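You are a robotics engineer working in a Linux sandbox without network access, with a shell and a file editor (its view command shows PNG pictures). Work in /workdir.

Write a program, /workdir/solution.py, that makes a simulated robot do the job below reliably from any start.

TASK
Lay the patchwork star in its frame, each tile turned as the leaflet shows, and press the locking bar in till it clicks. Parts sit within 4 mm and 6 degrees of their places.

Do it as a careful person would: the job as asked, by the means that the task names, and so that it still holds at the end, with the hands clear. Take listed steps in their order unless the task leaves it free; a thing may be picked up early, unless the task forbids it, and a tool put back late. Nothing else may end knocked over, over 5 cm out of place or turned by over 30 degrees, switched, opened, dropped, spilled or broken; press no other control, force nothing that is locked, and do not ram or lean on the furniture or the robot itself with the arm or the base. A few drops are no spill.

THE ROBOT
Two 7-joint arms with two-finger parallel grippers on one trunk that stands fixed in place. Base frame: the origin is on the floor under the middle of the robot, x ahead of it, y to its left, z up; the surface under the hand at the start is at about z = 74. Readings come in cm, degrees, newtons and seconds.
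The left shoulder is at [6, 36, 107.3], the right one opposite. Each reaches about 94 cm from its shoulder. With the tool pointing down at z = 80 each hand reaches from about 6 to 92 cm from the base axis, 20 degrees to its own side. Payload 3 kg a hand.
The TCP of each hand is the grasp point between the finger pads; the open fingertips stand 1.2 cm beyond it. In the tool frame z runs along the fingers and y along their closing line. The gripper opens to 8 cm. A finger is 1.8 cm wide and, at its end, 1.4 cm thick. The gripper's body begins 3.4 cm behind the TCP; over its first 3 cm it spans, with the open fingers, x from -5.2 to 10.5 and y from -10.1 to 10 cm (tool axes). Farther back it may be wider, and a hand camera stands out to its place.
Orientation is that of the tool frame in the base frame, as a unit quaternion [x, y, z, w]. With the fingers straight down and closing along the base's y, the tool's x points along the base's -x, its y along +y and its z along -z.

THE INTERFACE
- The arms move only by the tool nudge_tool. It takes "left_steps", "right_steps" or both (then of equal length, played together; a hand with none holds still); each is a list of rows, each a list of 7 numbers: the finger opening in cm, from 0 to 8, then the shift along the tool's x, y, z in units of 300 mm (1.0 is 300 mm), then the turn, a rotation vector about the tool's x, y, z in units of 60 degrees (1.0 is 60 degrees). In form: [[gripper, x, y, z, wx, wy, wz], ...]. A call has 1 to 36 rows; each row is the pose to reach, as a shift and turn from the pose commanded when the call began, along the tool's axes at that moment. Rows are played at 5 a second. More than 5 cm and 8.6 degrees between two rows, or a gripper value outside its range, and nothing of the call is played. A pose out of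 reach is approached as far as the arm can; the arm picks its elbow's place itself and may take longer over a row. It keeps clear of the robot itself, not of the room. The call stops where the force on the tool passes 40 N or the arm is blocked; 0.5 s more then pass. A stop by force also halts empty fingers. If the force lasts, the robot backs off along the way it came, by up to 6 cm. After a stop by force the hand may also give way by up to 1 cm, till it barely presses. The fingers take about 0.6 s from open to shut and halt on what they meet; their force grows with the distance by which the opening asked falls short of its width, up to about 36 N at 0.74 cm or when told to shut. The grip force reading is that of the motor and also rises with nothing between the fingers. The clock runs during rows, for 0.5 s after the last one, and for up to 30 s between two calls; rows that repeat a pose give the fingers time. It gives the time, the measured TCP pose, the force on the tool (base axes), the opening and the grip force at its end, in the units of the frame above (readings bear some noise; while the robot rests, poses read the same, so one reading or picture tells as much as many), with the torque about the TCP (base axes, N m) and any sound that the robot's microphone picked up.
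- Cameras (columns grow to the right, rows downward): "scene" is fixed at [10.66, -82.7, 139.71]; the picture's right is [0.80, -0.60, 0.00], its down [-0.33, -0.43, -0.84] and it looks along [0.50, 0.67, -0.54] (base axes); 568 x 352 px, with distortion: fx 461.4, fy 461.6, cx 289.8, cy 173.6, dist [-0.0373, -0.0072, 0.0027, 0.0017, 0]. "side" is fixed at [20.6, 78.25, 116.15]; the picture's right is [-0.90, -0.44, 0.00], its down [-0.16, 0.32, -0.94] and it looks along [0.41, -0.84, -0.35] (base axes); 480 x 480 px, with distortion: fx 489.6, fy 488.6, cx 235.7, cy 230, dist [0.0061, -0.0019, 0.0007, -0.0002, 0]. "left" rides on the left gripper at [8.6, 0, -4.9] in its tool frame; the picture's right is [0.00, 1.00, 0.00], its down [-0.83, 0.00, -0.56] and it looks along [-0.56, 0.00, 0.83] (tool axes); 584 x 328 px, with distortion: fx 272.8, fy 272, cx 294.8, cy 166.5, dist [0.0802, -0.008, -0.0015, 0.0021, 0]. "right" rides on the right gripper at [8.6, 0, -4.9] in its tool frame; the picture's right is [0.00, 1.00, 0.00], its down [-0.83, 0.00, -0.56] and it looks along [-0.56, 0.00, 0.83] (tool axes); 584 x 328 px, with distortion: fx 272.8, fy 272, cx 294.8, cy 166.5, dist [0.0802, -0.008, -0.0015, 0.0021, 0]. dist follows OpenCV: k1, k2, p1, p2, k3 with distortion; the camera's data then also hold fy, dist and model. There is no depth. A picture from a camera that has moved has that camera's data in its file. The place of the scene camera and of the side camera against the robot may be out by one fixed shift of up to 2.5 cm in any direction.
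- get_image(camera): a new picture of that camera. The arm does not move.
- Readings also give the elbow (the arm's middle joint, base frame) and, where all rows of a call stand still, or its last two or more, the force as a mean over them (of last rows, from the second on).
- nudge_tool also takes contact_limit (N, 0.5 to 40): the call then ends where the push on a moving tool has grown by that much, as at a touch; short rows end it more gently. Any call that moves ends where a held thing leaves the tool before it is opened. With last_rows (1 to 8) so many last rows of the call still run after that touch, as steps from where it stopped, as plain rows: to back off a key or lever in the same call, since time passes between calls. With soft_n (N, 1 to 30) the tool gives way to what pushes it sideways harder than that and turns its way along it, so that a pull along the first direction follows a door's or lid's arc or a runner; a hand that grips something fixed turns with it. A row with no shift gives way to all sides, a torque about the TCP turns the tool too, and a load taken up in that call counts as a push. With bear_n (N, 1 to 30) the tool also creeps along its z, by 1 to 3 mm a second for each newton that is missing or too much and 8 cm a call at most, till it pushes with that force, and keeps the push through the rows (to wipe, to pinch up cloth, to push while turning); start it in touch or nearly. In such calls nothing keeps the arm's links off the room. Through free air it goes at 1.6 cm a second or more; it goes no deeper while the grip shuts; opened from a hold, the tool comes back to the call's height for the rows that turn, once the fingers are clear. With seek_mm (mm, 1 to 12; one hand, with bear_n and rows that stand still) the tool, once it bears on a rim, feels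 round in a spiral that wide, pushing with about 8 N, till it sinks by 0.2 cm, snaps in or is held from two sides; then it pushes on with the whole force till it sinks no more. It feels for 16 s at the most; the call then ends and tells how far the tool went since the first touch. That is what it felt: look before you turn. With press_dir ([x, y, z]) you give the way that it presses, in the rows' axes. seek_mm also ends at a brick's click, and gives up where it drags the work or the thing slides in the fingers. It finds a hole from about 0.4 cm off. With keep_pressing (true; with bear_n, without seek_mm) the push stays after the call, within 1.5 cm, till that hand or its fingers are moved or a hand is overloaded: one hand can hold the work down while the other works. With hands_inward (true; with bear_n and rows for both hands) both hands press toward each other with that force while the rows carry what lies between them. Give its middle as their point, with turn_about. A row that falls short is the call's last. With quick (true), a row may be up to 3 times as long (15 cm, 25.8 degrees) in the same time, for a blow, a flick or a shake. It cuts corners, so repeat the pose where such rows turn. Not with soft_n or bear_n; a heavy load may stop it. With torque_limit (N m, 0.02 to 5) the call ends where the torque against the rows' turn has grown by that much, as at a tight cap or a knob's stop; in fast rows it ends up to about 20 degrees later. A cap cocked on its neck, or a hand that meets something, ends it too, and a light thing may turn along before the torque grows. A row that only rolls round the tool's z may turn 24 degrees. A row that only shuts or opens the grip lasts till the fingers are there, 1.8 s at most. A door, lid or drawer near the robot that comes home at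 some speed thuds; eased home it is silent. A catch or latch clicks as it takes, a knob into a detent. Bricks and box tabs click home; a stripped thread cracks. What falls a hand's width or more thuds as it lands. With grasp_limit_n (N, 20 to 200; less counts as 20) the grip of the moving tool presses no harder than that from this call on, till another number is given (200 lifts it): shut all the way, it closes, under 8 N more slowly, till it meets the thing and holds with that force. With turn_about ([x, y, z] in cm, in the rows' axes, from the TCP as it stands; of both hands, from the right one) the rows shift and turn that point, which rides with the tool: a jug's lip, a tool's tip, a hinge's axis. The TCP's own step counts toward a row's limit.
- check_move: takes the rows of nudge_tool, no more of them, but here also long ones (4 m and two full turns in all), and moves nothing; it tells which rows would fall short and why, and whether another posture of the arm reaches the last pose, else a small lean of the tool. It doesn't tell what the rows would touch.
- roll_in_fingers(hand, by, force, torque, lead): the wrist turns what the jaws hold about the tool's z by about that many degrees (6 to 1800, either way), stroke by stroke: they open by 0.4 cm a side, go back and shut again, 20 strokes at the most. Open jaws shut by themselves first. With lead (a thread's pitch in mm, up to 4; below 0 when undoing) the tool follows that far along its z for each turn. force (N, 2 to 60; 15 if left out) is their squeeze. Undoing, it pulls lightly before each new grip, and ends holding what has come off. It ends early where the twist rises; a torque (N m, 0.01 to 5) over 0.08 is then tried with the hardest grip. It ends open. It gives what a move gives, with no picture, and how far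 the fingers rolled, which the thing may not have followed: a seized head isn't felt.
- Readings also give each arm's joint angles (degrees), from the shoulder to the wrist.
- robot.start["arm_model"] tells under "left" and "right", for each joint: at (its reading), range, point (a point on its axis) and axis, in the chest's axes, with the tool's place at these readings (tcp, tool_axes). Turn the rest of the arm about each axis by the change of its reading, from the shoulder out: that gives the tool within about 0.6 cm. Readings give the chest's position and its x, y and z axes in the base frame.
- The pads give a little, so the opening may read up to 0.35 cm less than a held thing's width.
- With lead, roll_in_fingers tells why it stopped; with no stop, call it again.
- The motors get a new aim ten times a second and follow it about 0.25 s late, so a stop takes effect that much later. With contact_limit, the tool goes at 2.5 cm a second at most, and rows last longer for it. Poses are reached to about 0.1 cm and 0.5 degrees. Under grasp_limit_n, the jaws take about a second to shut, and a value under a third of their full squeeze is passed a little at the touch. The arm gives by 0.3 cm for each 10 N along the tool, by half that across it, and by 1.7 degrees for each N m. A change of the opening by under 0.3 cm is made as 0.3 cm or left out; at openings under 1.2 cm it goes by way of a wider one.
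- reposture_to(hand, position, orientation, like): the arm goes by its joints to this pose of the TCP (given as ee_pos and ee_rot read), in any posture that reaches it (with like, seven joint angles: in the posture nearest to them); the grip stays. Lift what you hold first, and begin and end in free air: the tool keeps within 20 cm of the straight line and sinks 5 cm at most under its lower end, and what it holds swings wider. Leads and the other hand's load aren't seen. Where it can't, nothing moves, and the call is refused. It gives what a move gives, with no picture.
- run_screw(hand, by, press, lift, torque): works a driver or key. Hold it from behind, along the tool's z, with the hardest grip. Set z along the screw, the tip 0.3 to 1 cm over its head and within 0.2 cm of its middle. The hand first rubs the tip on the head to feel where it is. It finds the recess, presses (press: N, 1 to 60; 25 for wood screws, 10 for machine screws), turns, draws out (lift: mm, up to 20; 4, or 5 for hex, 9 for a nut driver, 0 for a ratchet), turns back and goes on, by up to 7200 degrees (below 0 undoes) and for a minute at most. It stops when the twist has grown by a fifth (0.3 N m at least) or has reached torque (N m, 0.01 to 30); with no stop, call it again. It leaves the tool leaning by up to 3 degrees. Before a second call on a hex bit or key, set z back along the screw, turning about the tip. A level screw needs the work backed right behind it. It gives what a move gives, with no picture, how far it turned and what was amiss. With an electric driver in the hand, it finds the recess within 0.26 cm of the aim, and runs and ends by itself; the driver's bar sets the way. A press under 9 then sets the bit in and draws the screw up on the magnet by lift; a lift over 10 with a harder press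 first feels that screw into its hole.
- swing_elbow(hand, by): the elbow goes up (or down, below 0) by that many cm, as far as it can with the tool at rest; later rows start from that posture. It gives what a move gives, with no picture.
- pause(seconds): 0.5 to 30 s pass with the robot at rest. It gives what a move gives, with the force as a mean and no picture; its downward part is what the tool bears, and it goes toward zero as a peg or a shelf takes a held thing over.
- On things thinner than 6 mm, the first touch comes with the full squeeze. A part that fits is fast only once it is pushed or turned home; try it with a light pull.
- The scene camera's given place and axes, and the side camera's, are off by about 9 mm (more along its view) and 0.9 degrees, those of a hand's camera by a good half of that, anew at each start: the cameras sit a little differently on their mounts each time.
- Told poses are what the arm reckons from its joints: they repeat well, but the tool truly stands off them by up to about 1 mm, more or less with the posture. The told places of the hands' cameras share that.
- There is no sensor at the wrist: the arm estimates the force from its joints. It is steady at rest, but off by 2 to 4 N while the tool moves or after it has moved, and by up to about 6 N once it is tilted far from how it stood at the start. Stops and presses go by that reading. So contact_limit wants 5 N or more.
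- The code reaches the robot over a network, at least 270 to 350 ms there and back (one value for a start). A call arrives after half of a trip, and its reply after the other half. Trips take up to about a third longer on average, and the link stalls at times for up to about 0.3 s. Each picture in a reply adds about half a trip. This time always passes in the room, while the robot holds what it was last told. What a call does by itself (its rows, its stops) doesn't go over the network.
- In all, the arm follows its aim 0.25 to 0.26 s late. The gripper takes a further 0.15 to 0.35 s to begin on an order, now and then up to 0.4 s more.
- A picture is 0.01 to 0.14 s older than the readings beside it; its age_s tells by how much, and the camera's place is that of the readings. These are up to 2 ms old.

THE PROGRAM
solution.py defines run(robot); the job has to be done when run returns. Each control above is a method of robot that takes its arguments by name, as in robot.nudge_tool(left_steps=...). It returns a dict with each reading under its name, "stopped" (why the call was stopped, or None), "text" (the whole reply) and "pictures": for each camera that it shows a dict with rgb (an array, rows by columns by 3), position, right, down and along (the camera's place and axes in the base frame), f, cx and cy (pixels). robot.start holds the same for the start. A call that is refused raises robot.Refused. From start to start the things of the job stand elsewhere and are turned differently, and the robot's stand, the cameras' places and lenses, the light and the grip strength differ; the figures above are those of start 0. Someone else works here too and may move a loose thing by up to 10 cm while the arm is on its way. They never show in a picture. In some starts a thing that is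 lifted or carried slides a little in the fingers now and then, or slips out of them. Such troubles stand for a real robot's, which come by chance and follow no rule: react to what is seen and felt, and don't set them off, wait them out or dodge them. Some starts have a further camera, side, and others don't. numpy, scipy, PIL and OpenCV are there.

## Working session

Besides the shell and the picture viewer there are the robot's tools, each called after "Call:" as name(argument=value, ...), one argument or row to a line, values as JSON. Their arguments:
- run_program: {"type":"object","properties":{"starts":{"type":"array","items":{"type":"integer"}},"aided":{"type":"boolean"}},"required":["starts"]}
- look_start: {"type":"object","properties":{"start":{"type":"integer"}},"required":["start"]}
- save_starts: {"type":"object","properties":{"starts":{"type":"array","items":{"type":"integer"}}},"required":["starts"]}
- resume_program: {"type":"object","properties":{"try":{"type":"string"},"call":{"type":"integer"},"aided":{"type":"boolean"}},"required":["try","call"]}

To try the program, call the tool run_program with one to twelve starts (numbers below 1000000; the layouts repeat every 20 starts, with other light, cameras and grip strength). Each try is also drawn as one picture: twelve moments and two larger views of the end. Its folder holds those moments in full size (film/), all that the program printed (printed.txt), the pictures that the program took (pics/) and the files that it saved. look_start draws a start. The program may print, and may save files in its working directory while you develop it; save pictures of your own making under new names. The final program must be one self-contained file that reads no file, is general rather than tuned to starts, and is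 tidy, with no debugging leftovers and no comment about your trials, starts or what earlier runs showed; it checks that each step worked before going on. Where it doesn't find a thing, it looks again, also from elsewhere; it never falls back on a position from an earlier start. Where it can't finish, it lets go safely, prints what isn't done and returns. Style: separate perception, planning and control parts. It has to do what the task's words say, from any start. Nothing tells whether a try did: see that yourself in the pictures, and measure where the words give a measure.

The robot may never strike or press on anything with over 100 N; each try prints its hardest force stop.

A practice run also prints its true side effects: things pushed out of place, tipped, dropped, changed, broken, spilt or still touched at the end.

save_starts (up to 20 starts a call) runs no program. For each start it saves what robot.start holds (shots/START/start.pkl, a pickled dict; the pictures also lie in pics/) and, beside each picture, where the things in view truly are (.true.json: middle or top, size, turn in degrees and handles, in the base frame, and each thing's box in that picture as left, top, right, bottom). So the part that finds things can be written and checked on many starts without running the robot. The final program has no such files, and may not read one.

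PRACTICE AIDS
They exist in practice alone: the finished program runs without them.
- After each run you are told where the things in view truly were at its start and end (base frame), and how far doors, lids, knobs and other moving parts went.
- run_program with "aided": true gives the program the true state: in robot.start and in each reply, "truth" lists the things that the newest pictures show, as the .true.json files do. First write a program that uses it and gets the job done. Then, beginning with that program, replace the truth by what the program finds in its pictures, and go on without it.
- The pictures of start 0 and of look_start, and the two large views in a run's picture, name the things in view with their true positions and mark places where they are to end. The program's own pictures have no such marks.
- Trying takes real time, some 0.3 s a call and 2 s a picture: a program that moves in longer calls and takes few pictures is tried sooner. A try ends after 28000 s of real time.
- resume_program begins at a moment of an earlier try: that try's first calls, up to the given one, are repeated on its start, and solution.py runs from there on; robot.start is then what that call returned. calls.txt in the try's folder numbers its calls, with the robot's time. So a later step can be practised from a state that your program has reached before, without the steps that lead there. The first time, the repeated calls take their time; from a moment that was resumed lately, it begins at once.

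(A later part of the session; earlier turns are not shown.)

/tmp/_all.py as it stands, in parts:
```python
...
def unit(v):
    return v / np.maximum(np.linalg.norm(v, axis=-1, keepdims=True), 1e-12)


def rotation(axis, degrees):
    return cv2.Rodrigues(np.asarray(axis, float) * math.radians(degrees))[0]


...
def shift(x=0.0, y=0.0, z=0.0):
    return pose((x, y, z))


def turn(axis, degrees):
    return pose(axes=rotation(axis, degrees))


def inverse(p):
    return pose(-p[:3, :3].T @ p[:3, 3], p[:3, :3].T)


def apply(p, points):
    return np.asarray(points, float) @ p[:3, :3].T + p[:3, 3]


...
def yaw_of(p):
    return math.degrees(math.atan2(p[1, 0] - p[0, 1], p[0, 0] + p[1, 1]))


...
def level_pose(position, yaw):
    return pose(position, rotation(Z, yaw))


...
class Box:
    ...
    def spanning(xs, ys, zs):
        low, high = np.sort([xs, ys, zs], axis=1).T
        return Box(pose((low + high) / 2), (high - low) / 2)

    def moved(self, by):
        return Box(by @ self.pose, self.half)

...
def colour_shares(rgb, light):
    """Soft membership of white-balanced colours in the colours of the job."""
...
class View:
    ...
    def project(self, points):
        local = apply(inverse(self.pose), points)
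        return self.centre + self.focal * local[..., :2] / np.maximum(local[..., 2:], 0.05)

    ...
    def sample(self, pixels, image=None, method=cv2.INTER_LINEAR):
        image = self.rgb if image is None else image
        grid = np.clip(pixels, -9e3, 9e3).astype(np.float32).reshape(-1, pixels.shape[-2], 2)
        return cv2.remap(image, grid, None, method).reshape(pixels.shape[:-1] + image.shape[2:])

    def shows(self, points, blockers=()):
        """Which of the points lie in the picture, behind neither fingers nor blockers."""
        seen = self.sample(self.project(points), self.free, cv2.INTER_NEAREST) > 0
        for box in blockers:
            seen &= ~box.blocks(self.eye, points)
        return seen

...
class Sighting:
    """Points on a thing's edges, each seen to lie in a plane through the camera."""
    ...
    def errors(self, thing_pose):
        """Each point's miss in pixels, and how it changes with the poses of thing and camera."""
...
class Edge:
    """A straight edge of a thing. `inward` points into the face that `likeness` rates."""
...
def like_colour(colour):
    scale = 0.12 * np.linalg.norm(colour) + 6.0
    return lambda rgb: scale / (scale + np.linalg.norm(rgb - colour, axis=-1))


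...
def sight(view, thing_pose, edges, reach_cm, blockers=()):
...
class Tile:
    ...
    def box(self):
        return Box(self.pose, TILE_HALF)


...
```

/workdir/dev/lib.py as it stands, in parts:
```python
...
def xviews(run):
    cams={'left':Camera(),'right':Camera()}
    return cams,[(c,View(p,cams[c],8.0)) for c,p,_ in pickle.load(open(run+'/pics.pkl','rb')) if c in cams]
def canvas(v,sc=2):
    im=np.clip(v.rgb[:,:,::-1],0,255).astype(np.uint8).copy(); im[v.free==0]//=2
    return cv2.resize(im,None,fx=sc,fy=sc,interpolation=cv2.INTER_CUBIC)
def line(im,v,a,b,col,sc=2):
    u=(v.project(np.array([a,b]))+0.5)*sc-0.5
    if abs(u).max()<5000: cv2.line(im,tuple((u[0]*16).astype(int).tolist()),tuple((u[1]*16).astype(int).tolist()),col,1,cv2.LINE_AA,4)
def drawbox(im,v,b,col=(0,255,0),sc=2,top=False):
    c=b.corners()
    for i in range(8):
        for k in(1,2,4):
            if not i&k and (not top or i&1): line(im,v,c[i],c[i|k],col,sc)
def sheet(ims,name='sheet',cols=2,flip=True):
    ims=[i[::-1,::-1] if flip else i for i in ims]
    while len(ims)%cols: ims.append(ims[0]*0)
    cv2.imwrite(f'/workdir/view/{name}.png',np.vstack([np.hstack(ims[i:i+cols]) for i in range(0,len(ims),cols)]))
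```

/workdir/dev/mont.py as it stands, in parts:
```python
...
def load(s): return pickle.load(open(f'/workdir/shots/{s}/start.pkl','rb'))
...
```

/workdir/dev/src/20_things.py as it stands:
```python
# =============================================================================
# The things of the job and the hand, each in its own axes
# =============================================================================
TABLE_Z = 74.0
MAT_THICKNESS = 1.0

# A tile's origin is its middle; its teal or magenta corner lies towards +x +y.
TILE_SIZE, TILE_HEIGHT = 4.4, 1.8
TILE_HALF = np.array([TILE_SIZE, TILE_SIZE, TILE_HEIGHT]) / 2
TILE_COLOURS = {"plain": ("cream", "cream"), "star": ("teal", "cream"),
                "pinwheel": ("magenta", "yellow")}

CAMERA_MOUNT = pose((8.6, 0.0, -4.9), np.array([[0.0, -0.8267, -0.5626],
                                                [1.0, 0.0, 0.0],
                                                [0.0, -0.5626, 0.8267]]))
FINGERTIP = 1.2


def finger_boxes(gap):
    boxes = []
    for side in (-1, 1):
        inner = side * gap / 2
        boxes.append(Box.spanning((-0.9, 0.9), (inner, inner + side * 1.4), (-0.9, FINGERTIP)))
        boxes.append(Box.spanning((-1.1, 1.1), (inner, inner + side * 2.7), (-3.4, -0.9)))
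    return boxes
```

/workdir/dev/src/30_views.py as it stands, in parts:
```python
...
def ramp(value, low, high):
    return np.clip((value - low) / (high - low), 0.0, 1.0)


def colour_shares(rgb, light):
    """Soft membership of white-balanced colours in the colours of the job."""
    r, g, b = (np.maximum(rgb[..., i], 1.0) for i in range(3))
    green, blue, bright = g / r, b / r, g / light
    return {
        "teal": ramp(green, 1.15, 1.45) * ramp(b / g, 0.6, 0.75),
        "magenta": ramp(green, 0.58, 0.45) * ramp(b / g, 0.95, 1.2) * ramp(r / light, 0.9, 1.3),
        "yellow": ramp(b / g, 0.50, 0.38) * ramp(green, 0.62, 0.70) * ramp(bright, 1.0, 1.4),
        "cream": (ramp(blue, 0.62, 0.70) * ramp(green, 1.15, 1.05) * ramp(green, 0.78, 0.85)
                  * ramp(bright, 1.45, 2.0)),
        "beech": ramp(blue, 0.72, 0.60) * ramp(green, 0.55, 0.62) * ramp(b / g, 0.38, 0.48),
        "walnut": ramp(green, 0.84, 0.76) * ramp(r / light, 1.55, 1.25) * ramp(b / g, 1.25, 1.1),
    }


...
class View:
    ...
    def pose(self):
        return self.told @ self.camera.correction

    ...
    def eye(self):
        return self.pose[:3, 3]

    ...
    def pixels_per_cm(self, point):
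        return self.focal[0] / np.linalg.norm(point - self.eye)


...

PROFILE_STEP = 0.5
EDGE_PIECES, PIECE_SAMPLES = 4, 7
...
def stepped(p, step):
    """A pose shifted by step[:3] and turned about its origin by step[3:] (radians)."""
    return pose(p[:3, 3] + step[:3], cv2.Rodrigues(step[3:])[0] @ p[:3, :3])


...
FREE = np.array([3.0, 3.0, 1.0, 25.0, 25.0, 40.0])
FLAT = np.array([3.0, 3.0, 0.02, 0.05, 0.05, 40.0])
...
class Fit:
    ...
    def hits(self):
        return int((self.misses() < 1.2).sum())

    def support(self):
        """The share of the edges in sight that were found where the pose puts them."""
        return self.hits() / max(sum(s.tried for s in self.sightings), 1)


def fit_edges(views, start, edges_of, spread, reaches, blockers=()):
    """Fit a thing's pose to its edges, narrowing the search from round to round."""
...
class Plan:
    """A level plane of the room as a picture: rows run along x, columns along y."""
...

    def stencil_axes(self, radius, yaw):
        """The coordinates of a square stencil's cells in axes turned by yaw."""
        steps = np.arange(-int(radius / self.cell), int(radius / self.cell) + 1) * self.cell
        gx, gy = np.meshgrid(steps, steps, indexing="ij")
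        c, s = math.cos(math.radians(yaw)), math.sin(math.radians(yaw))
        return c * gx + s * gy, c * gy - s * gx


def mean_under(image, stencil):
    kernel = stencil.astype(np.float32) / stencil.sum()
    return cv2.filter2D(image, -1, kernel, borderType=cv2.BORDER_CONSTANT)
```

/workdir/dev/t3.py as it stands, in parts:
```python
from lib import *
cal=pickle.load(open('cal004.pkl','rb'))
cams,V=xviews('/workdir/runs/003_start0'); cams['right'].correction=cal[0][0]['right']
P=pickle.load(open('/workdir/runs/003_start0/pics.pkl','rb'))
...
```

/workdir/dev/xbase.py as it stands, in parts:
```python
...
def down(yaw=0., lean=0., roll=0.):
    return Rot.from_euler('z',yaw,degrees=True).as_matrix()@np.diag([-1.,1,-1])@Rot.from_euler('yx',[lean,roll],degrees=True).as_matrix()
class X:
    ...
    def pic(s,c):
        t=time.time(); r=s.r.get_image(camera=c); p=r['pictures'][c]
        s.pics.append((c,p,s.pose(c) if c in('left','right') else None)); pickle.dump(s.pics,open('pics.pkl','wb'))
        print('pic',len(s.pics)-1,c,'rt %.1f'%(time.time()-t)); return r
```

```bash
cd /workdir/dev; cat > t4.py <<'E'
from lib import *
from scipy.optimize import least_squares
cal=pickle.load(open('cal004.pkl','rb'))
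cams,V=xviews('/workdir/runs/003_start0'); cams['right'].correction=cal[0][0]['right']
V=[V[i][1] for i in (0,1,3,4,5,6,7,8)]
def segs(q):
    wo,wi,xo,xi,xn,h,b=q
    L=[]
    for s in(1,-1):
        L+=[((xn,s*wo,h),(xo,s*wo,h),-s*Y),((xn,s*wi,h),(xi,s*wi,h),s*Y),((xn,s*wi,h),(xn,s*wo,h),X)]
    L+=[((xo,-wo,h),(xo,wo,h),-X),((xi,-wi,h),(xi,wi,h),X),((xn,-wi,0),(xn,wi,0),X)]
    return [(np.array(a,float),np.array(b,float),n) for a,b,n in L]
q=np.array([10.1,8.9,10.1,8.9,-10.8,1.0,.8]); P=level_pose((67.25,-8.95,75.8),0)
def edges(v,p):
    out=[]
    for a,b,n in segs(q):
        pts=apply(p,a+np.linspace(.1,.9,15)[:,None]*(b-a)+0.45*n); s=v.shows(pts)
        col=np.median(v.sample(v.project(pts[s])),0) if s.sum()>2 else np.zeros(3)
        out.append(Edge(a,b,n,like_colour(col)))
    return out
def holes(v,p,hx=-9.8,hy=6):
    out=[]
    for s in(1,-1):
        pl=np.stack(np.meshgrid(np.arange(-1,1,.02)+hx,np.arange(-1,1,.02)+s*hy,[0.],indexing='ij'),-1)[:,:,0]; w=apply(p,pl)
        if not v.shows(w).all(): continue
        r=v.sample(v.project(w))[...,0]; ring=np.median(r[abs(np.hypot(pl[...,0]-hx,pl[...,1]-s*hy)-.7)<.1]); m=(r<.6*ring)&(np.hypot(pl[...,0]-hx,pl[...,1]-s*hy)<.7)
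        out.append((pl[m].mean(0)[:2].round(3).tolist(),round(2*np.sqrt(m.sum()*.0004/np.pi),2)))
    return out
for reach in(.3,.2,.1):
    S=[sight(v,P,edges(v,P),reach) for v in V]; s0=segs(q)
    def res(x):
        p=level_pose(x[:3],x[3]); qq=np.r_[x[4:10],.8]; s1=segs(qq); R=[[(qq[1]-qq[3])*100]]
        for k,s in enumerate(S):
            pts=np.array([s1[i][0]+(np.linalg.norm(pt-s0[i][0])/np.linalg.norm(s0[i][1]-s0[i][0]))*(s1[i][1]-s1[i][0]) for pt,i in zip(s.points,s.edge_ids)])
            R.append(Sighting(s.view,pts,s.normals,s.edge_ids,0).errors(shift(*x[10+3*k:13+3*k])@p)[0])
        return np.concatenate(R+[x[10:]/.05*.3])
    r=least_squares(res,np.r_[P[:3,3],yaw_of(P),q[:6],np.zeros(3*len(V))],loss='cauchy',f_scale=.4); P=level_pose(r.x[:3],r.x[3]); q=np.r_[r.x[4:10],.8]
    print(r.x[:10].round(3).tolist(),np.median(abs(r.fun)))
print([holes(v,shift(*r.x[10+3*k:13+3*k])@P) for k,v in enumerate(V)])
ims=[]
for v in (V[4],V[5],V[7],V[2]):
    im=canvas(v,1.3)
    for a,b,n in segs(q): line(im,v,apply(P,a),apply(P,b),(0,255,0),1.3)
    ims.append(im)
sheet(ims)
E
python3 t4.py
```

```text
[67.217, -8.907, 75.814, -0.038, 10.142, 8.996, 10.171, 8.996, -10.732, 0.854] 0.08242560212944738
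[67.219, -8.909, 75.807, -0.03, 10.139, 8.993, 10.168, 8.993, -10.734, 0.862] 0.08305477548140772
[67.219, -8.908, 75.811, -0.029, 10.139, 8.993, 10.168, 8.993, -10.734, 0.86] 0.08567169224210147
[[([-9.749, 6.005], np.float64(0.87)), ([-9.767, -5.996], np.float64(0.86))], [], [], [], [([-9.752, 5.992], np.float64(0.89)), ([-9.768, -5.964], np.float64(0.89))], [([-9.761, 6.027], np.float64(0.85)), ([-9.768, -5.963], np.float64(0.9))], [], [([-9.731, -6.036], np.float64(0.91))]]
```

View /workdir/view/sheet.png

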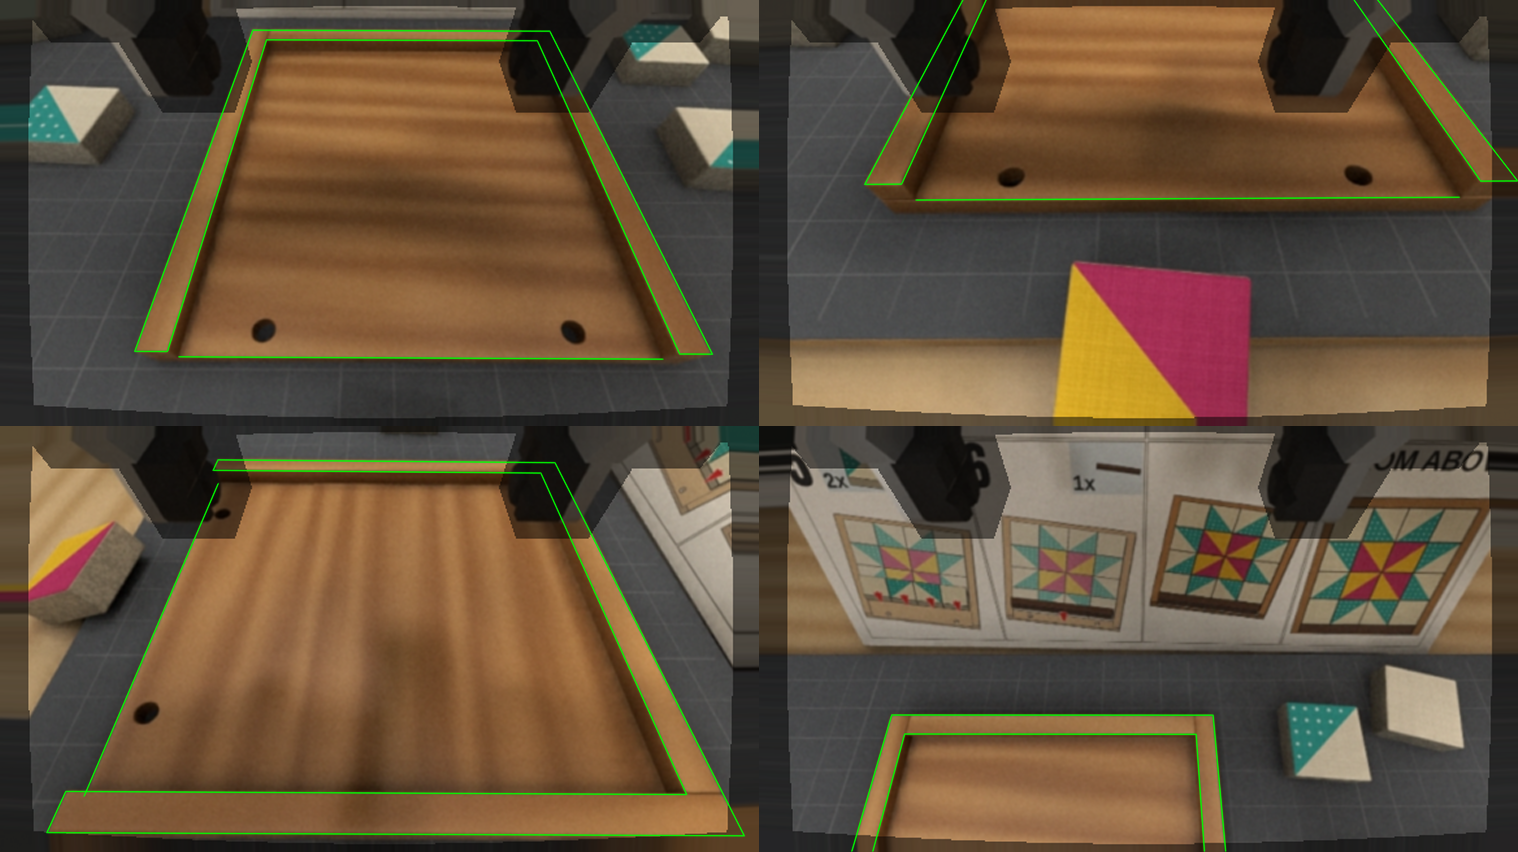

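```bash
cd /workdir/dev
cat > t5.py <<'E'
from lib import *
ims=[]
for s,i in((0,20),(5,19),(10,20),(16,10),(17,11),(19,18)):
    cams,V=xviews(f'/workdir/runs/004_start{s}'); v=V[i][1]
    a=canvas(v,1); sh=colour_shares(v.rgb,v.light); b=(np.stack([sh['cream'],sh['beech']*.5,sh['walnut']],-1)*255).astype(np.uint8)
    ims+=[a,b]
sheet([cv2.resize(i,None,fx=.65,fy=.65,interpolation=cv2.INTER_AREA) for i in ims],cols=4)
E
python3 t5.py
```

```text
(no output)
```

View /workdir/view/sheet.png

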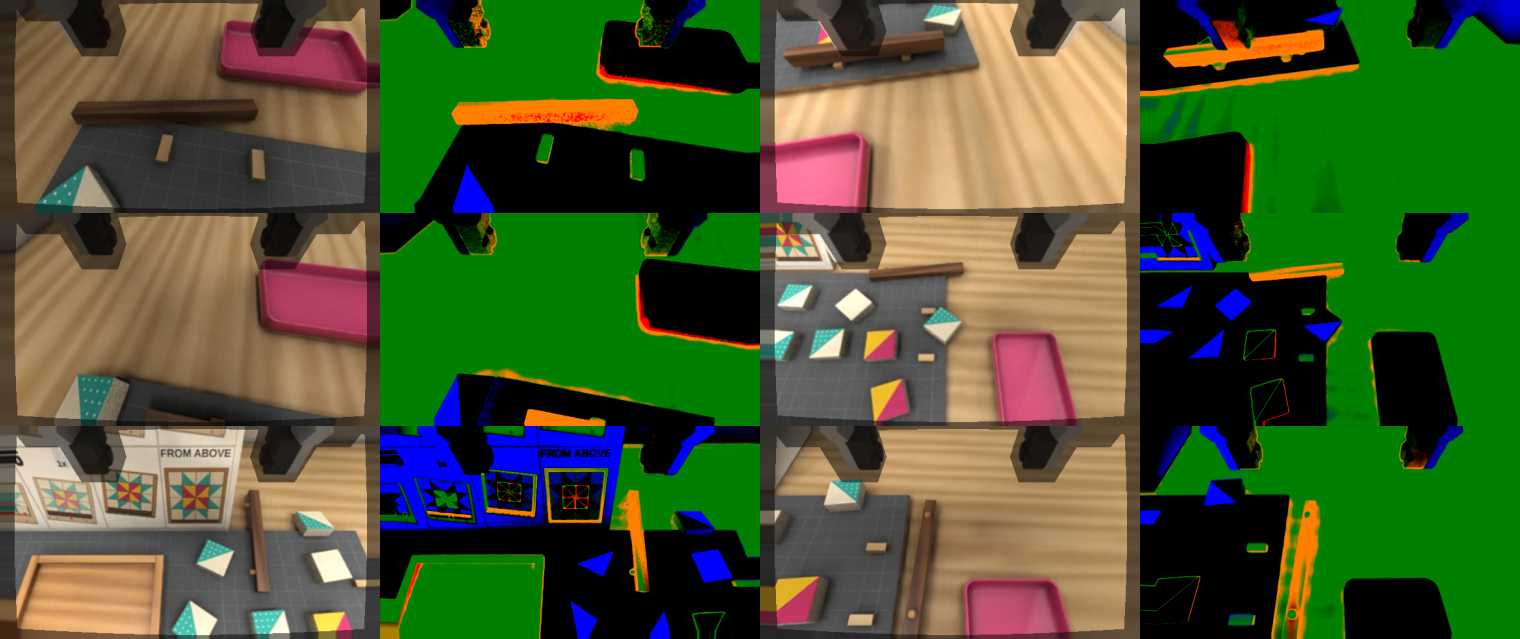

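```bash
cd /workdir/dev; python3 - <<'E'
import re
p='src/30_views.py'; s=open(p).read()
s=s.replace('''    green, blue, bright = g / r, b / r, g / light
''','''    green, blue, bright = g / r, b / r, g / light
    hue = (g - b) / np.maximum(r - b, 1.0)
''')
s=s.replace('''        "walnut": ramp(green, 0.84, 0.76) * ramp(r / light, 1.55, 1.25) * ramp(b / g, 1.25, 1.1),''','''        "walnut": (ramp(hue, 0.50, 0.42) * ramp(hue, -0.1, 0.05) * ramp(blue, 0.88, 0.78)
                   * ramp(r / light, 1.9, 1.5)),''')
open(p,'w').write(s)
E
cat >> t5.py <<'E'
E
python3 t5.py
```

```text
(no output)
```

View /workdir/view/sheet.png

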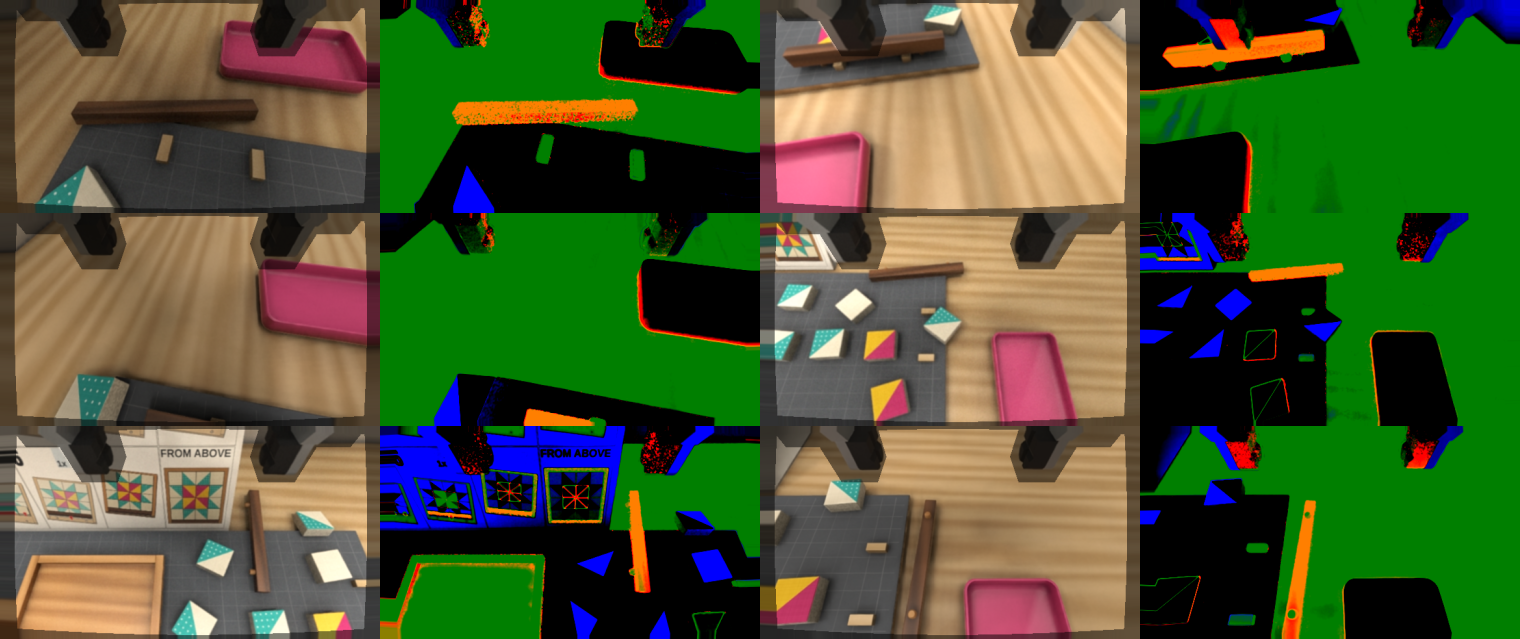

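```bash
cd /workdir/dev; python3 - <<'E'
p='src/20_things.py'; s=open(p).read()
s=s.replace('''CAMERA_MOUNT =''','''# The frame's origin is the middle of the tile field, on its floor; x points
# from the open side to the far wall.
FRAME_INNER, FRAME_OUTER, FRAME_NEAR = 8.96, 10.15, -10.75
FRAME_BASE, FRAME_WALL = 0.8, 0.88
HOLE_X, HOLE_RADIUS = -9.76, 0.44

# The bar's origin is its middle; x runs along it and the pegs point to -z.
BAR_HALF = np.array([8.9, 0.8, 1.0])
PEG_X, PEG_RADIUS, PEG_LENGTH = 6.0, 0.4, 0.6

# The leaflet's origin is the middle of its foot; it leans back towards +x.
LEAFLET_WIDTH, LEAFLET_HEIGHT, LEAFLET_LEAN = 42.0, 29.7, 18.0

CAMERA_MOUNT =''')
s=s.replace('''def finger_boxes''','''def leaflet_boxes(p):
    sheet = Box.spanning((0, 0.4), (-LEAFLET_WIDTH / 2, LEAFLET_WIDTH / 2), (0, LEAFLET_HEIGHT))
    stand = Box.spanning((3.0, 16.0), (-LEAFLET_WIDTH / 2, LEAFLET_WIDTH / 2), (0, 9.0))
    return [sheet.moved(p @ turn(Y, LEAFLET_LEAN)), stand.moved(p)]


def finger_boxes''')
open(p,'w').write(s)
p='src/30_views.py'; s=open(p).read()
s=s.replace('''        "beech":''','''        "paper": ramp(blue, 0.68, 0.76) * ramp(green, 1.15, 1.05) * ramp(bright, 1.2, 1.5),
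        "beech":''')
s=s.replace('''    def stencil_axes(''','''    def mosaic(self, views, colour, blockers=(), steepest=62.0):
        """One colour's share on the plane as the mean over views, and where any view shows it."""
        total, count = np.zeros((2,) + self.points.shape[:2], np.float32)
        for view in views:
            shares, seen = self.shares(view, blockers, steepest)
            total += shares[colour]
            count += seen
        return total / np.maximum(count, 1), (count > 0).astype(np.float32)

    def best_match(self, mosaic, radius, yaws, stencils):
        """The level pose at which the colour best fills one stencil and avoids another."""
        share, seen = mosaic
        best = (0.0, None)
        for yaw in yaws:
            inside, outside = stencils(*self.stencil_axes(radius, yaw))
            score = (mean_under(share, inside) / np.maximum(mean_under(seen, inside), 0.7)
                     - mean_under(share, outside) / np.maximum(mean_under(seen, outside), 0.3))
            cell = np.unravel_index(np.argmax(score), score.shape)
            if score[cell] > best[0]:
                best = (score[cell], level_pose(self.points[cell], yaw))
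        return best

    def stencil_axes(''')
s=s.replace('''PROFILE_STEP = 0.5''','''def like_share(view, colour):
    return lambda rgb: colour_shares(rgb, view.light)[colour]


def like_face(view, p, points, blockers=()):
    """Likeness to the colour that the view shows at these points of a thing."""
    placed = apply(p, points)
    seen = view.shows(placed, blockers)
    if seen.sum() < 3:
        return None
    return like_colour(np.median(view.sample(view.project(placed[seen])), axis=0))


PROFILE_STEP = 0.5''')
open(p,'w').write(s)
E
cat > src/34_frame.py <<'E'
# =============================================================================
# Perception: frame and leaflet
# =============================================================================
def frame_lines():
    """The top edges of the walls and the floor's open edge: (start, end, inward)."""
    near, inner, outer, top = FRAME_NEAR, FRAME_INNER, FRAME_OUTER, FRAME_WALL
    lines = [((outer, -outer, top), (outer, outer, top), -X),
             ((inner, -inner, top), (inner, inner, top), X),
             ((near, -inner, 0), (near, 0, 0), X), ((near, 0, 0), (near, inner, 0), X)]
    for side in (-1, 1):
        for a, b in ((near, 0), (0, inner)):
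            lines.append(((a, side * outer, top), (b, side * outer, top), -side * Y))
            lines.append(((a, side * inner, top), (b, side * inner, top), side * Y))
        lines.append(((near, side * inner, top), (near, side * outer, top), X))
    return [(np.array(a, float), np.array(b, float), inward) for a, b, inward in lines]


def frame_edges(blockers):
    def edges_of(view, p):
        edges = []
        for start, end, inward in frame_lines():
            beside = np.linspace(start, end, 12)[1:-1] + 0.5 * inward
            likeness = like_face(view, p, beside, blockers)
            if likeness:
                edges.append(Edge(start, end, inward, likeness))
        return edges
    return edges_of


def spot_frame(views, xs, ys, floor_z, blockers=()):
    """The frame's rough pose: a square of wood with the mat all round it."""
    plan = Plan(xs, ys, floor_z + FRAME_WALL / 2, 0.35)

    def stencils(a, b):
        beyond = np.maximum(np.maximum(a, abs(b)) - FRAME_OUTER, FRAME_NEAR - a)
        return (beyond < 0) & (beyond > -1.3), (beyond > 0.2) & (beyond < 1.6)

    score, p = plan.best_match(plan.mosaic(views, "beech", blockers), 17.0, np.arange(-30, 31, 2), stencils)
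    return p @ shift(z=-FRAME_WALL / 2) if score > 0.45 else None


def fit_frame(views, start, spread=FLAT, reaches=(0.5, 0.25, 0.1), blockers=()):
    return fit_edges(views, start, frame_edges(blockers), spread, reaches, blockers)


def find_leaflet(views, xs, ys, table_z):
    """The leaflet's pose, from the foot line of its paper and then its side edges."""
    plan = Plan(xs, ys, table_z + MAT_THICKNESS, 0.5)
    half = LEAFLET_WIDTH / 2

    def stencils(a, b):
        before = (a < -0.5) & (a > -2.5) & (abs(b) < half)
        beside = (a > -0.5) & (a < 2.0) & (abs(b) > half + 0.5) & (abs(b) < half + 6)
        return (a > 0) & (a < 1.5) & (abs(b) < half), before | beside

    score, p = plan.best_match(plan.mosaic(views, "paper"), 28.0, np.arange(-20, 21, 2), stencils)
    if score < 0.45:
        return None

    def edges_of(view, _):
        up = rotation(Y, LEAFLET_LEAN) @ Z
        return [Edge(side * half * Y + low * up, side * half * Y + (low + 7) * up, -side * Y,
                     like_share(view, "paper")) for side in (-1, 1) for low in (1, 8)]

    spread = np.array([0.5, 1.0, 0.02, 0.05, 0.05, 1.5])
    return fit_edges(views, p @ shift(x=0.7, z=-MAT_THICKNESS), edges_of, spread, (1.5, 0.6)).pose


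E
cat > src/36_bar.py <<'E'
# =============================================================================
# Perception: the locking bar
# =============================================================================
def box_edges(half, eye):
    """A box's edges as seen from the eye: (start, end, inward, face normal, on the outline)."""
    axes = np.eye(3)
    for run in range(3):
        i, j = (k for k in range(3) if k != run)
        for si, sj in itertools.product((-1, 1), repeat=2):
            middle = si * half[i] * axes[i] + sj * half[j] * axes[j]
            normals = (si * axes[i], sj * axes[j])
            facing = [unit(eye - middle) @ n for n in normals]
            front = int(np.argmax(facing))
            if facing[front] > 0.1:
                yield (middle - half[run] * axes[run], middle + half[run] * axes[run],
                       -normals[1 - front], normals[front], facing[1 - front] < 0.03)


def bar_edges(with_ridges):
    def edges_of(view, p):
        edges = []
        for start, end, inward, _, on_outline in box_edges(BAR_HALF, apply(inverse(p), view.eye)):
            parts = 2 if np.linalg.norm(end - start) > 5 else 1
            stops = np.linspace(start, end, parts + 1)
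            for a, b in zip(stops, stops[1:]):
                if on_outline:
                    edges.append(Edge(a, b, inward, like_share(view, "walnut")))
                elif with_ridges:
                    likeness = like_face(view, p, np.linspace(a, b, 9)[1:-1] + 0.35 * inward)
                    if likeness:
                        edges.append(Edge(a, b, inward, likeness))
        return edges
    return edges_of


def spot_bar(views, xs, ys, z, blockers=()):
    """The bar's rough place, taken to lie level: a strip of dark wood of its length."""
    plan = Plan(xs, ys, z, 0.35)

    def stencils(a, b):
        inside = (abs(a) < BAR_HALF[0]) & (abs(b) < 0.8)
        flanks = (abs(a) < BAR_HALF[0]) & (abs(b) > 2.2) & (abs(b) < 3.0)
        tips = (abs(a) > BAR_HALF[0] + 0.7) & (abs(a) < BAR_HALF[0] + 2.5) & (abs(b) < 1.5)
        return inside, flanks | tips

    score, p = plan.best_match(plan.mosaic(views, "walnut", blockers), 12.0, np.arange(-90, 90, 3), stencils)
    return p if score > 0.45 else None


def peg_points(p):
    """Points on the outer part of each peg's axis."""
    return [apply(p, [(x, 0, -BAR_HALF[2] - PEG_LENGTH * k) for k in (0.5, 0.75, 1.0)]) for x in (-PEG_X, PEG_X)]


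def peg_evidence(views, p, blockers=()):
    """Mean contrast between where the pegs would show and the same spots further along the bar."""
    body = [Box(p, BAR_HALF), *blockers]
    contrasts = []
    for view in views:
        for points in peg_points(p):
            trio = np.stack([points + k * 1.1 * p[:3, 0] for k in (0, -1, 1)])
            seen = view.shows(trio, body).all(0)
            if seen.any():
                peg, before, after = np.log(view.sample(view.project(trio[:, seen])) + 8.0)
                apart = np.minimum(np.linalg.norm(peg - before, axis=1), np.linalg.norm(peg - after, axis=1))
                contrasts.append(min(np.mean(apart - 0.5 * np.linalg.norm(before - after, axis=1)), 0.6))
    return contrasts


def fit_bar(views, start, spread, reaches=(0.3, 0.12), blockers=()):
    return fit_edges(views, start, bar_edges(True), spread, reaches, blockers)


E
cat > t6.py <<'E'
from lib import *
from scipy.optimize import least_squares
cal=pickle.load(open('cal004.pkl','rb'))
ims=[]
def load(s):
    cams,V=xviews(f'/workdir/runs/004_start{s}')
    for k in cams: cams[k].correction=cal[s][0][k]
    return [v for c,v in V],[Tile(*t) for t in cal[s][1]]
for s in (0,5,10,16,17,19):
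    V,tiles=load(s); t0=time.time(); B=[t.box() for t in tiles]
    S=[V[i] for i in(0,1,2,3,9,10,11,12)]
    p=spot_frame(S,(45,100),(-35,35),75.8); f=fit_frame(S+[V[4],V[13]],p,blockers=B); t1=time.time()
    L=find_leaflet(S,(60,110),(-60,45),74); t2=time.time()
    b=spot_bar(S,(40,105),(-75,10),76,leaflet_boxes(L)); t3=time.time()
    print(s,'frame',p[:3,3],yaw_of(p),f.pose[:3,3],'%.2f'%yaw_of(f.pose),'%.2f'%f.support(),'leaf',L[:3,3]-f.pose[:3,3],'%.1f'%yaw_of(L),'bar',b[:3,3],yaw_of(b),'%.1f %.1f %.1f'%(t1-t0,t2-t1,t3-t2))
    BV=[v for v in V[9:] if v.shows(apply(b,[(k,0,0) for k in range(-8,9)])).mean()>.5]
    if s==0:
        cams,W=xviews('/workdir/runs/003_start0'); cams['right'].correction=cal[0][0]['right']; BV+=[W[i][1] for i in(9,10,11,12)]
    c=fit_edges(BV,b,bar_edges(False),np.array([1,1,1,8,8,8.]),(1.0,.6),B).pose; R=[]
    for roll in range(0,180,30):
        g=fit_edges(BV,c@turn(X,roll),bar_edges(False),FREE,(.5,.3),B); g=fit_bar(BV,g.pose,FREE,blockers=B); R.append(g)
    print('   ',len(BV),[(round(np.degrees(np.arctan2(g.pose[2,1],g.pose[2,2]))),g.hits()) for g in R]); g=max(R,key=lambda g:g.hits())
    ev=[peg_evidence(BV,g.pose@turn(X,a),B) for a in (0,180,90,270)]; print('   peg',[np.round(e,1).tolist() for e in ev])
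    P=g.pose@turn(X,180*int(sum(ev[1])>sum(ev[0])))
    def res(x): return np.concatenate([Sighting(s.view,s.points*x[6:9]/BAR_HALF,s.normals,0,0).errors(stepped(g.pose,x[:6]))[0] for s in g.sightings if len(s.points)])
    r=least_squares(res,np.r_[np.zeros(6),BAR_HALF],loss='cauchy',f_scale=.5); print('   size',2*r.x[6:],np.median(abs(r.fun)),P[:3,3],P[:3,2])
    v=max(BV,key=lambda v:v.pixels_per_cm(P[:3,3])); im=canvas(v,1.2); drawbox(im,v,Box(P,BAR_HALF),sc=1.2)
    for x in(-6,6): drawbox(im,v,Box(P@shift(x,0,-BAR_HALF[2]-PEG_LENGTH/2),np.array([.4,.4,PEG_LENGTH/2])),(255,255,0),1.2)
    for b in leaflet_boxes(L): drawbox(im,v,b,(0,0,255),1.2)
    ims.append(im)
sheet(ims)
E
python3 t6.py
```

```text
0 frame [67.4  -8.75 75.8 ] 0.0 [67.26 -8.94 75.86] -0.10 0.95 leaf [16.18 -5.84 -1.86] -1.4 bar [ 73.95 -52.6   76.  ] 12.0 1.9 0.4 1.4
    8 [(7, 191), (8, 202), (82, 128), (89, 147), (105, 166), (-174, 194)]
   peg [[], [0.0, -0.0, -0.0, -0.0, -0.0, 0.0, -0.0, -0.0, -0.0, -0.0, -0.0, 0.0, -0.0], [-0.0, 0.0, -0.0, 0.0, 0.10000000149011612, -0.0, 0.0, -0.10000000149011612, 0.0, -0.10000000149011612, 0.0, -0.10000000149011612], [0.20000000298023224, 0.30000001192092896, 0.30000001192092896, 0.4000000059604645, 0.30000001192092896, 0.30000001192092896, 0.10000000149011612, 0.30000001192092896, 0.6000000238418579, 0.0]]
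   size [17.78  1.75  1.5 ] 0.21660349705612525 [ 73.8  -52.78  75.36] [-0.03 -0.16  0.99]
5 frame [62.5   5.95 75.8 ] 0.0 [62.35  6.01 75.81] 0.11 0.97 leaf [ 37.86 -45.98  -1.81] 0.0 bar [ 64.85 -34.05  76.  ] 0.0 1.9 0.5 1.4
    6 [(1, 118), (1, 121), (85, 86), (86, 86), (90, 96), (-179, 120)]
   peg [[], [-0.0, -0.0, -0.0, 0.0, 0.0, -0.0, -0.20000000298023224, -0.10000000149011612], [-0.20000000298023224, -0.0, -0.0, -0.10000000149011612, -0.30000001192092896], [-0.10000000149011612, -0.0, -0.0, 0.0, -0.0, -0.0, -0.0]]
   size [17.75  1.52  1.76] 0.23867621920834559 [ 64.39 -33.98  76.72] [ 0.   -0.03  1.  ]
10 frame [62.5  -3.85 75.8 ] 0.0 [62.37 -4.03 75.87] 0.10 0.97 leaf [16.7  -1.95 -1.87] 0.1 bar [ 64.85 -44.2   76.  ] 0.0 2.4 0.7 1.3
    5 [(2, 102), (2, 101), (86, 78), (87, 51), (110, 75), (-178, 102)]
   peg [[], [0.0, -0.0, -0.0, 0.0, -0.0, -0.0], [-0.10000000149011612, -0.0, 0.0, -0.0, -0.0, -0.0, -0.10000000149011612, 0.20000000298023224], [0.0, -0.0, 0.0, -0.10000000149011612, -0.10000000149011612]]
   size [17.7   1.49  1.76] 0.1640999824400069 [ 64.42 -43.95  76.77] [ 0.01 -0.03  1.  ]
16 frame [71.95  1.05 75.8 ] 0.0 [72.26  1.09 75.81] -0.03 0.96 leaf [16.89  0.83 -1.81] -0.7 bar [ 86.55 -36.15  76.  ] -84.0 2.0 0.5 1.3
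    3 [(12, 101), (62, 79), (62, 78), (93, 98), (142, 80), (146, 86)]
   peg [[0.0], [-0.0, -0.0, -0.0, -0.0, -0.0], [0.0, 0.20000000298023224, 0.10000000149011612, 0.4000000059604645], [0.0, 0.0, -0.0, 0.10000000149011612, -0.10000000149011612, 0.0]]
   size [17.77  1.73  1.46] 0.11009614764730102 [ 86.74 -36.39  75.64] [-0.2  -0.03  0.98]
17 frame [62.5  -3.85 75.8 ] 0.0 [62.33 -3.92 75.83] -0.06 0.97 leaf [15.98 -0.04 -1.83] 0.8 bar [ 76.05 -29.15  76.  ] -6.000000000000001 1.9 0.5 1.3
    7 [(3, 164), (36, 113), (87, 161), (87, 162), (108, 116), (-177, 161)]
   peg [[], [-0.0, -0.0, -0.0, -0.0, -0.0, 0.0, -0.0, -0.0, -0.0, -0.0, -0.10000000149011612], [0.5, 0.6, 0.4, 0.6, 0.1, 0.6, 0.3, -0.1], [-0.0, 0.0, -0.10000000149011612, 0.0, 0.20000000298023224, -0.0, 0.10000000149011612, -0.10000000149011612]]
   size [17.69  1.74  1.49] 0.1606588354952052 [ 75.96 -29.23  75.57] [ 0.   -0.05  1.  ]
19 frame [62.5   1.05 75.8 ] 0.0 [62.28  0.96 75.77] -0.06 0.91 leaf [15.71 -0.04 -1.77] 0.3 bar [ 66.6  -44.55  76.  ] -6.000000000000001 1.7 0.4 1.5
    5 [(-2, 133), (-2, 128), (103, 86), (70, 86), (106, 97), (-178, 123)]
   peg [[], [0.6, 0.5, 0.5, 0.5, 0.6, 0.6, 0.6, 0.5, 0.3], [-0.10000000149011612, -0.0, 0.10000000149011612, -0.0, -0.10000000149011612, -0.10000000149011612, 0.10000000149011612, 0.0, 0.20000000298023224], [-0.10000000149011612, -0.0, 0.30000001192092896, -0.0, -0.0, 0.10000000149011612, 0.20000000298023224]]
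   size [17.73  1.54  1.71] 0.1984072747229888 [ 66.7  -44.77  74.83] [-0.01 -0.04 -1.  ]
```

View /workdir/view/sheet.png

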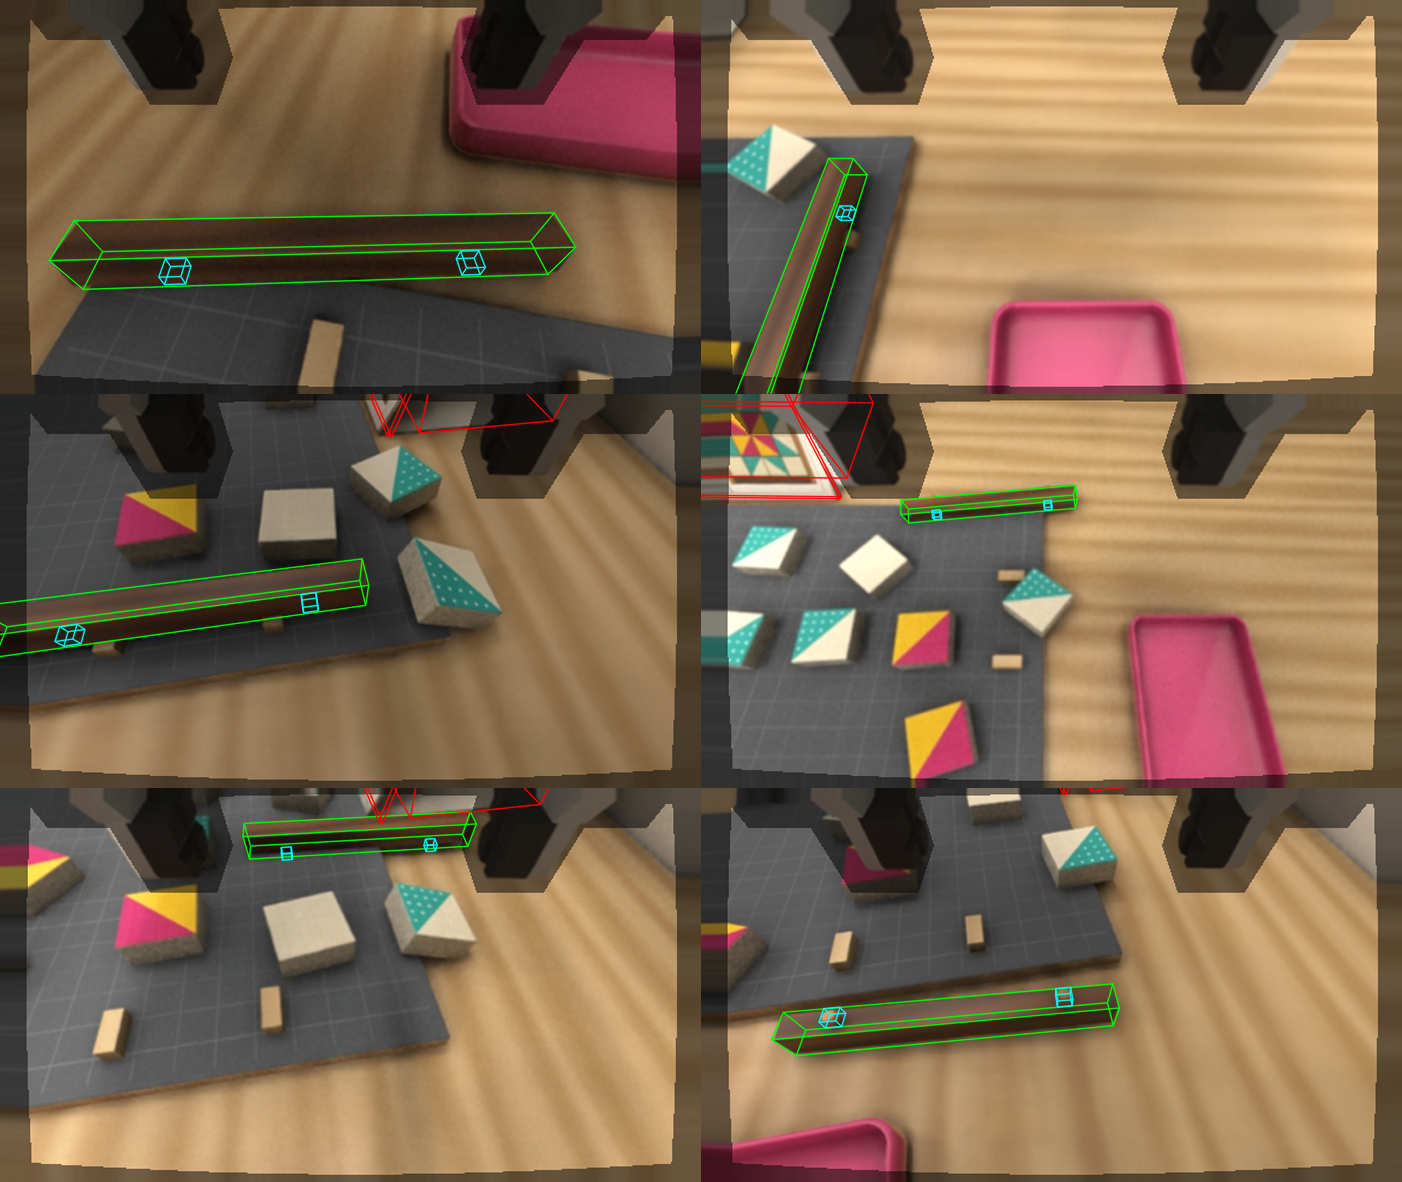

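```bash
cd /workdir
cat dev/xbase.py - > solution.py <<'E'
LOG=open('log.txt','w')
def print(*a): LOG.write(' '.join(map(str,a))+'\n'); LOG.flush()
class C(X):
    def __init__(s,robot):
        X.__init__(s,robot); s.cmd={h:X.pose(s,h) for h in('left','right')}
    def mv(s,h,p,R=None,g=None,step=3.,ang=7.,hold=0,tag='',**kw):
        p0,R0=s.cmd[h]; R=R0 if R is None else R; p=np.array(p,float)
        if g is not None: s.g[h]=g
        d=R0.T@(p-p0); w=Rot.from_matrix(R0.T@R).as_rotvec(degrees=True)
        n=max(1,math.ceil(max(np.linalg.norm(d)/step,np.linalg.norm(w)/ang)))
        rows=[[float(v) for v in [s.g[h],*(d*k/n/30),*(w*k/n/60)]] for k in range(1,n+1)]; rows+=rows[-1:]*hold
        t=s.last['clock']; s.last=s.r.nudge_tool(**{h+'_steps':rows},**kw); p1,R1=s.pose(h)
        s.cmd[h]=(p1,R1) if s.last['stopped'] else (p,R)
        extra={k:v for k,v in s.last.items() if not k.startswith(('left_','right_','chest','right joints','left joints')) and k not in('text','clock','pictures','truth') and v}
        print(tag,h[0],p.round(2).tolist(),'e',np.round(p1-p,2).tolist(),np.round(Rot.from_matrix(R1@R.T).as_rotvec(degrees=True),1).tolist(),'dt %.1f'%(s.last['clock']-t),'F',s.last[h+'_ft_force'],'gap',s.last[h+'_finger_gap'],s.last[h+'_finger_force'],extra or '')
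def run(robot):
    x=C(robot); h='right'
    x.mv('left',[50,45,103],down(0))
    x.mv(h,[60,-15,90],down(0),tag='far')
    x.mv(h,[60,-15,90],tag='same')
    x.mv(h,[60,-15,90],hold=3,tag='same')
    for d in(.05,.1,.15,.1,0): x.mv(h,[60+d,-15,90],tag='tiny')
    x.mv(h,[64,-25,84],down(40),hold=2,tag='far')
    x.mv(h,[64.39,-33.98,82],down(0),g=4,hold=2,tag='far'); x.pic(h)
    zt=77.62+1.2-0.45
    x.mv(h,[64.39,-33.98,zt],step=.7,hold=1,contact_limit=8,tag='down')
    x.mv(h,[64.39,-33.98,zt],g=0,tag='grip'); x.pic(h)
    x.mv(h,[64.39,-33.98,85],tag='lift'); x.pic(h)
    x.mv(h,[55,-5,92],down(90),tag='show')
    x.mv('left',[55,17,88],down(-90,-25),tag='lookat'); x.pic('left')
    x.mv(h,[55,-5,92],down(0),tag='show'); x.pic('left')
    x.mv('left',[55,17,96],down(-90,-45),tag='lookat'); x.pic('left')
    x.mv(h,[55,-5,92],down(90),tag='show'); x.pic('left')
    x.mv('left',[55,9,90],down(-90,-25),tag='lookat'); x.pic('left')
    x.mv('left',[50,45,103],down(0))
    hx,hy=62.35-9.76,6.01; z0=75.81+1.8+1.2-.45
    x.mv(h,[hx,hy,z0+2],down(90),hold=2,tag='above'); x.pic(h)
    x.mv(h,[hx,hy,z0+.8],step=.4,hold=1,tag='low'); x.pic(h)
    for z in(.6,.5,.4,.3,.2,.1): x.mv(h,[hx,hy,z0+z],hold=2,tag='in%.1f'%z)
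    x.pic(h)
    x.mv(h,[hx,hy,z0+.1],g=3,tag='open')
    x.mv(h,[hx,hy,z0+3],tag='up'); x.pic(h); x.mv(h,[hx,hy,z0+3],g=0,tag='shut')
    x.mv(h,[hx,hy,z0+1.3],tag='over')
    x.mv(h,[hx,hy,z0-1.2],step=.1,contact_limit=36,tag='press')
    x.mv(h,[hx,hy,z0+4],g=8,tag='up'); x.pic(h)
E
```

```text
(no output)
```

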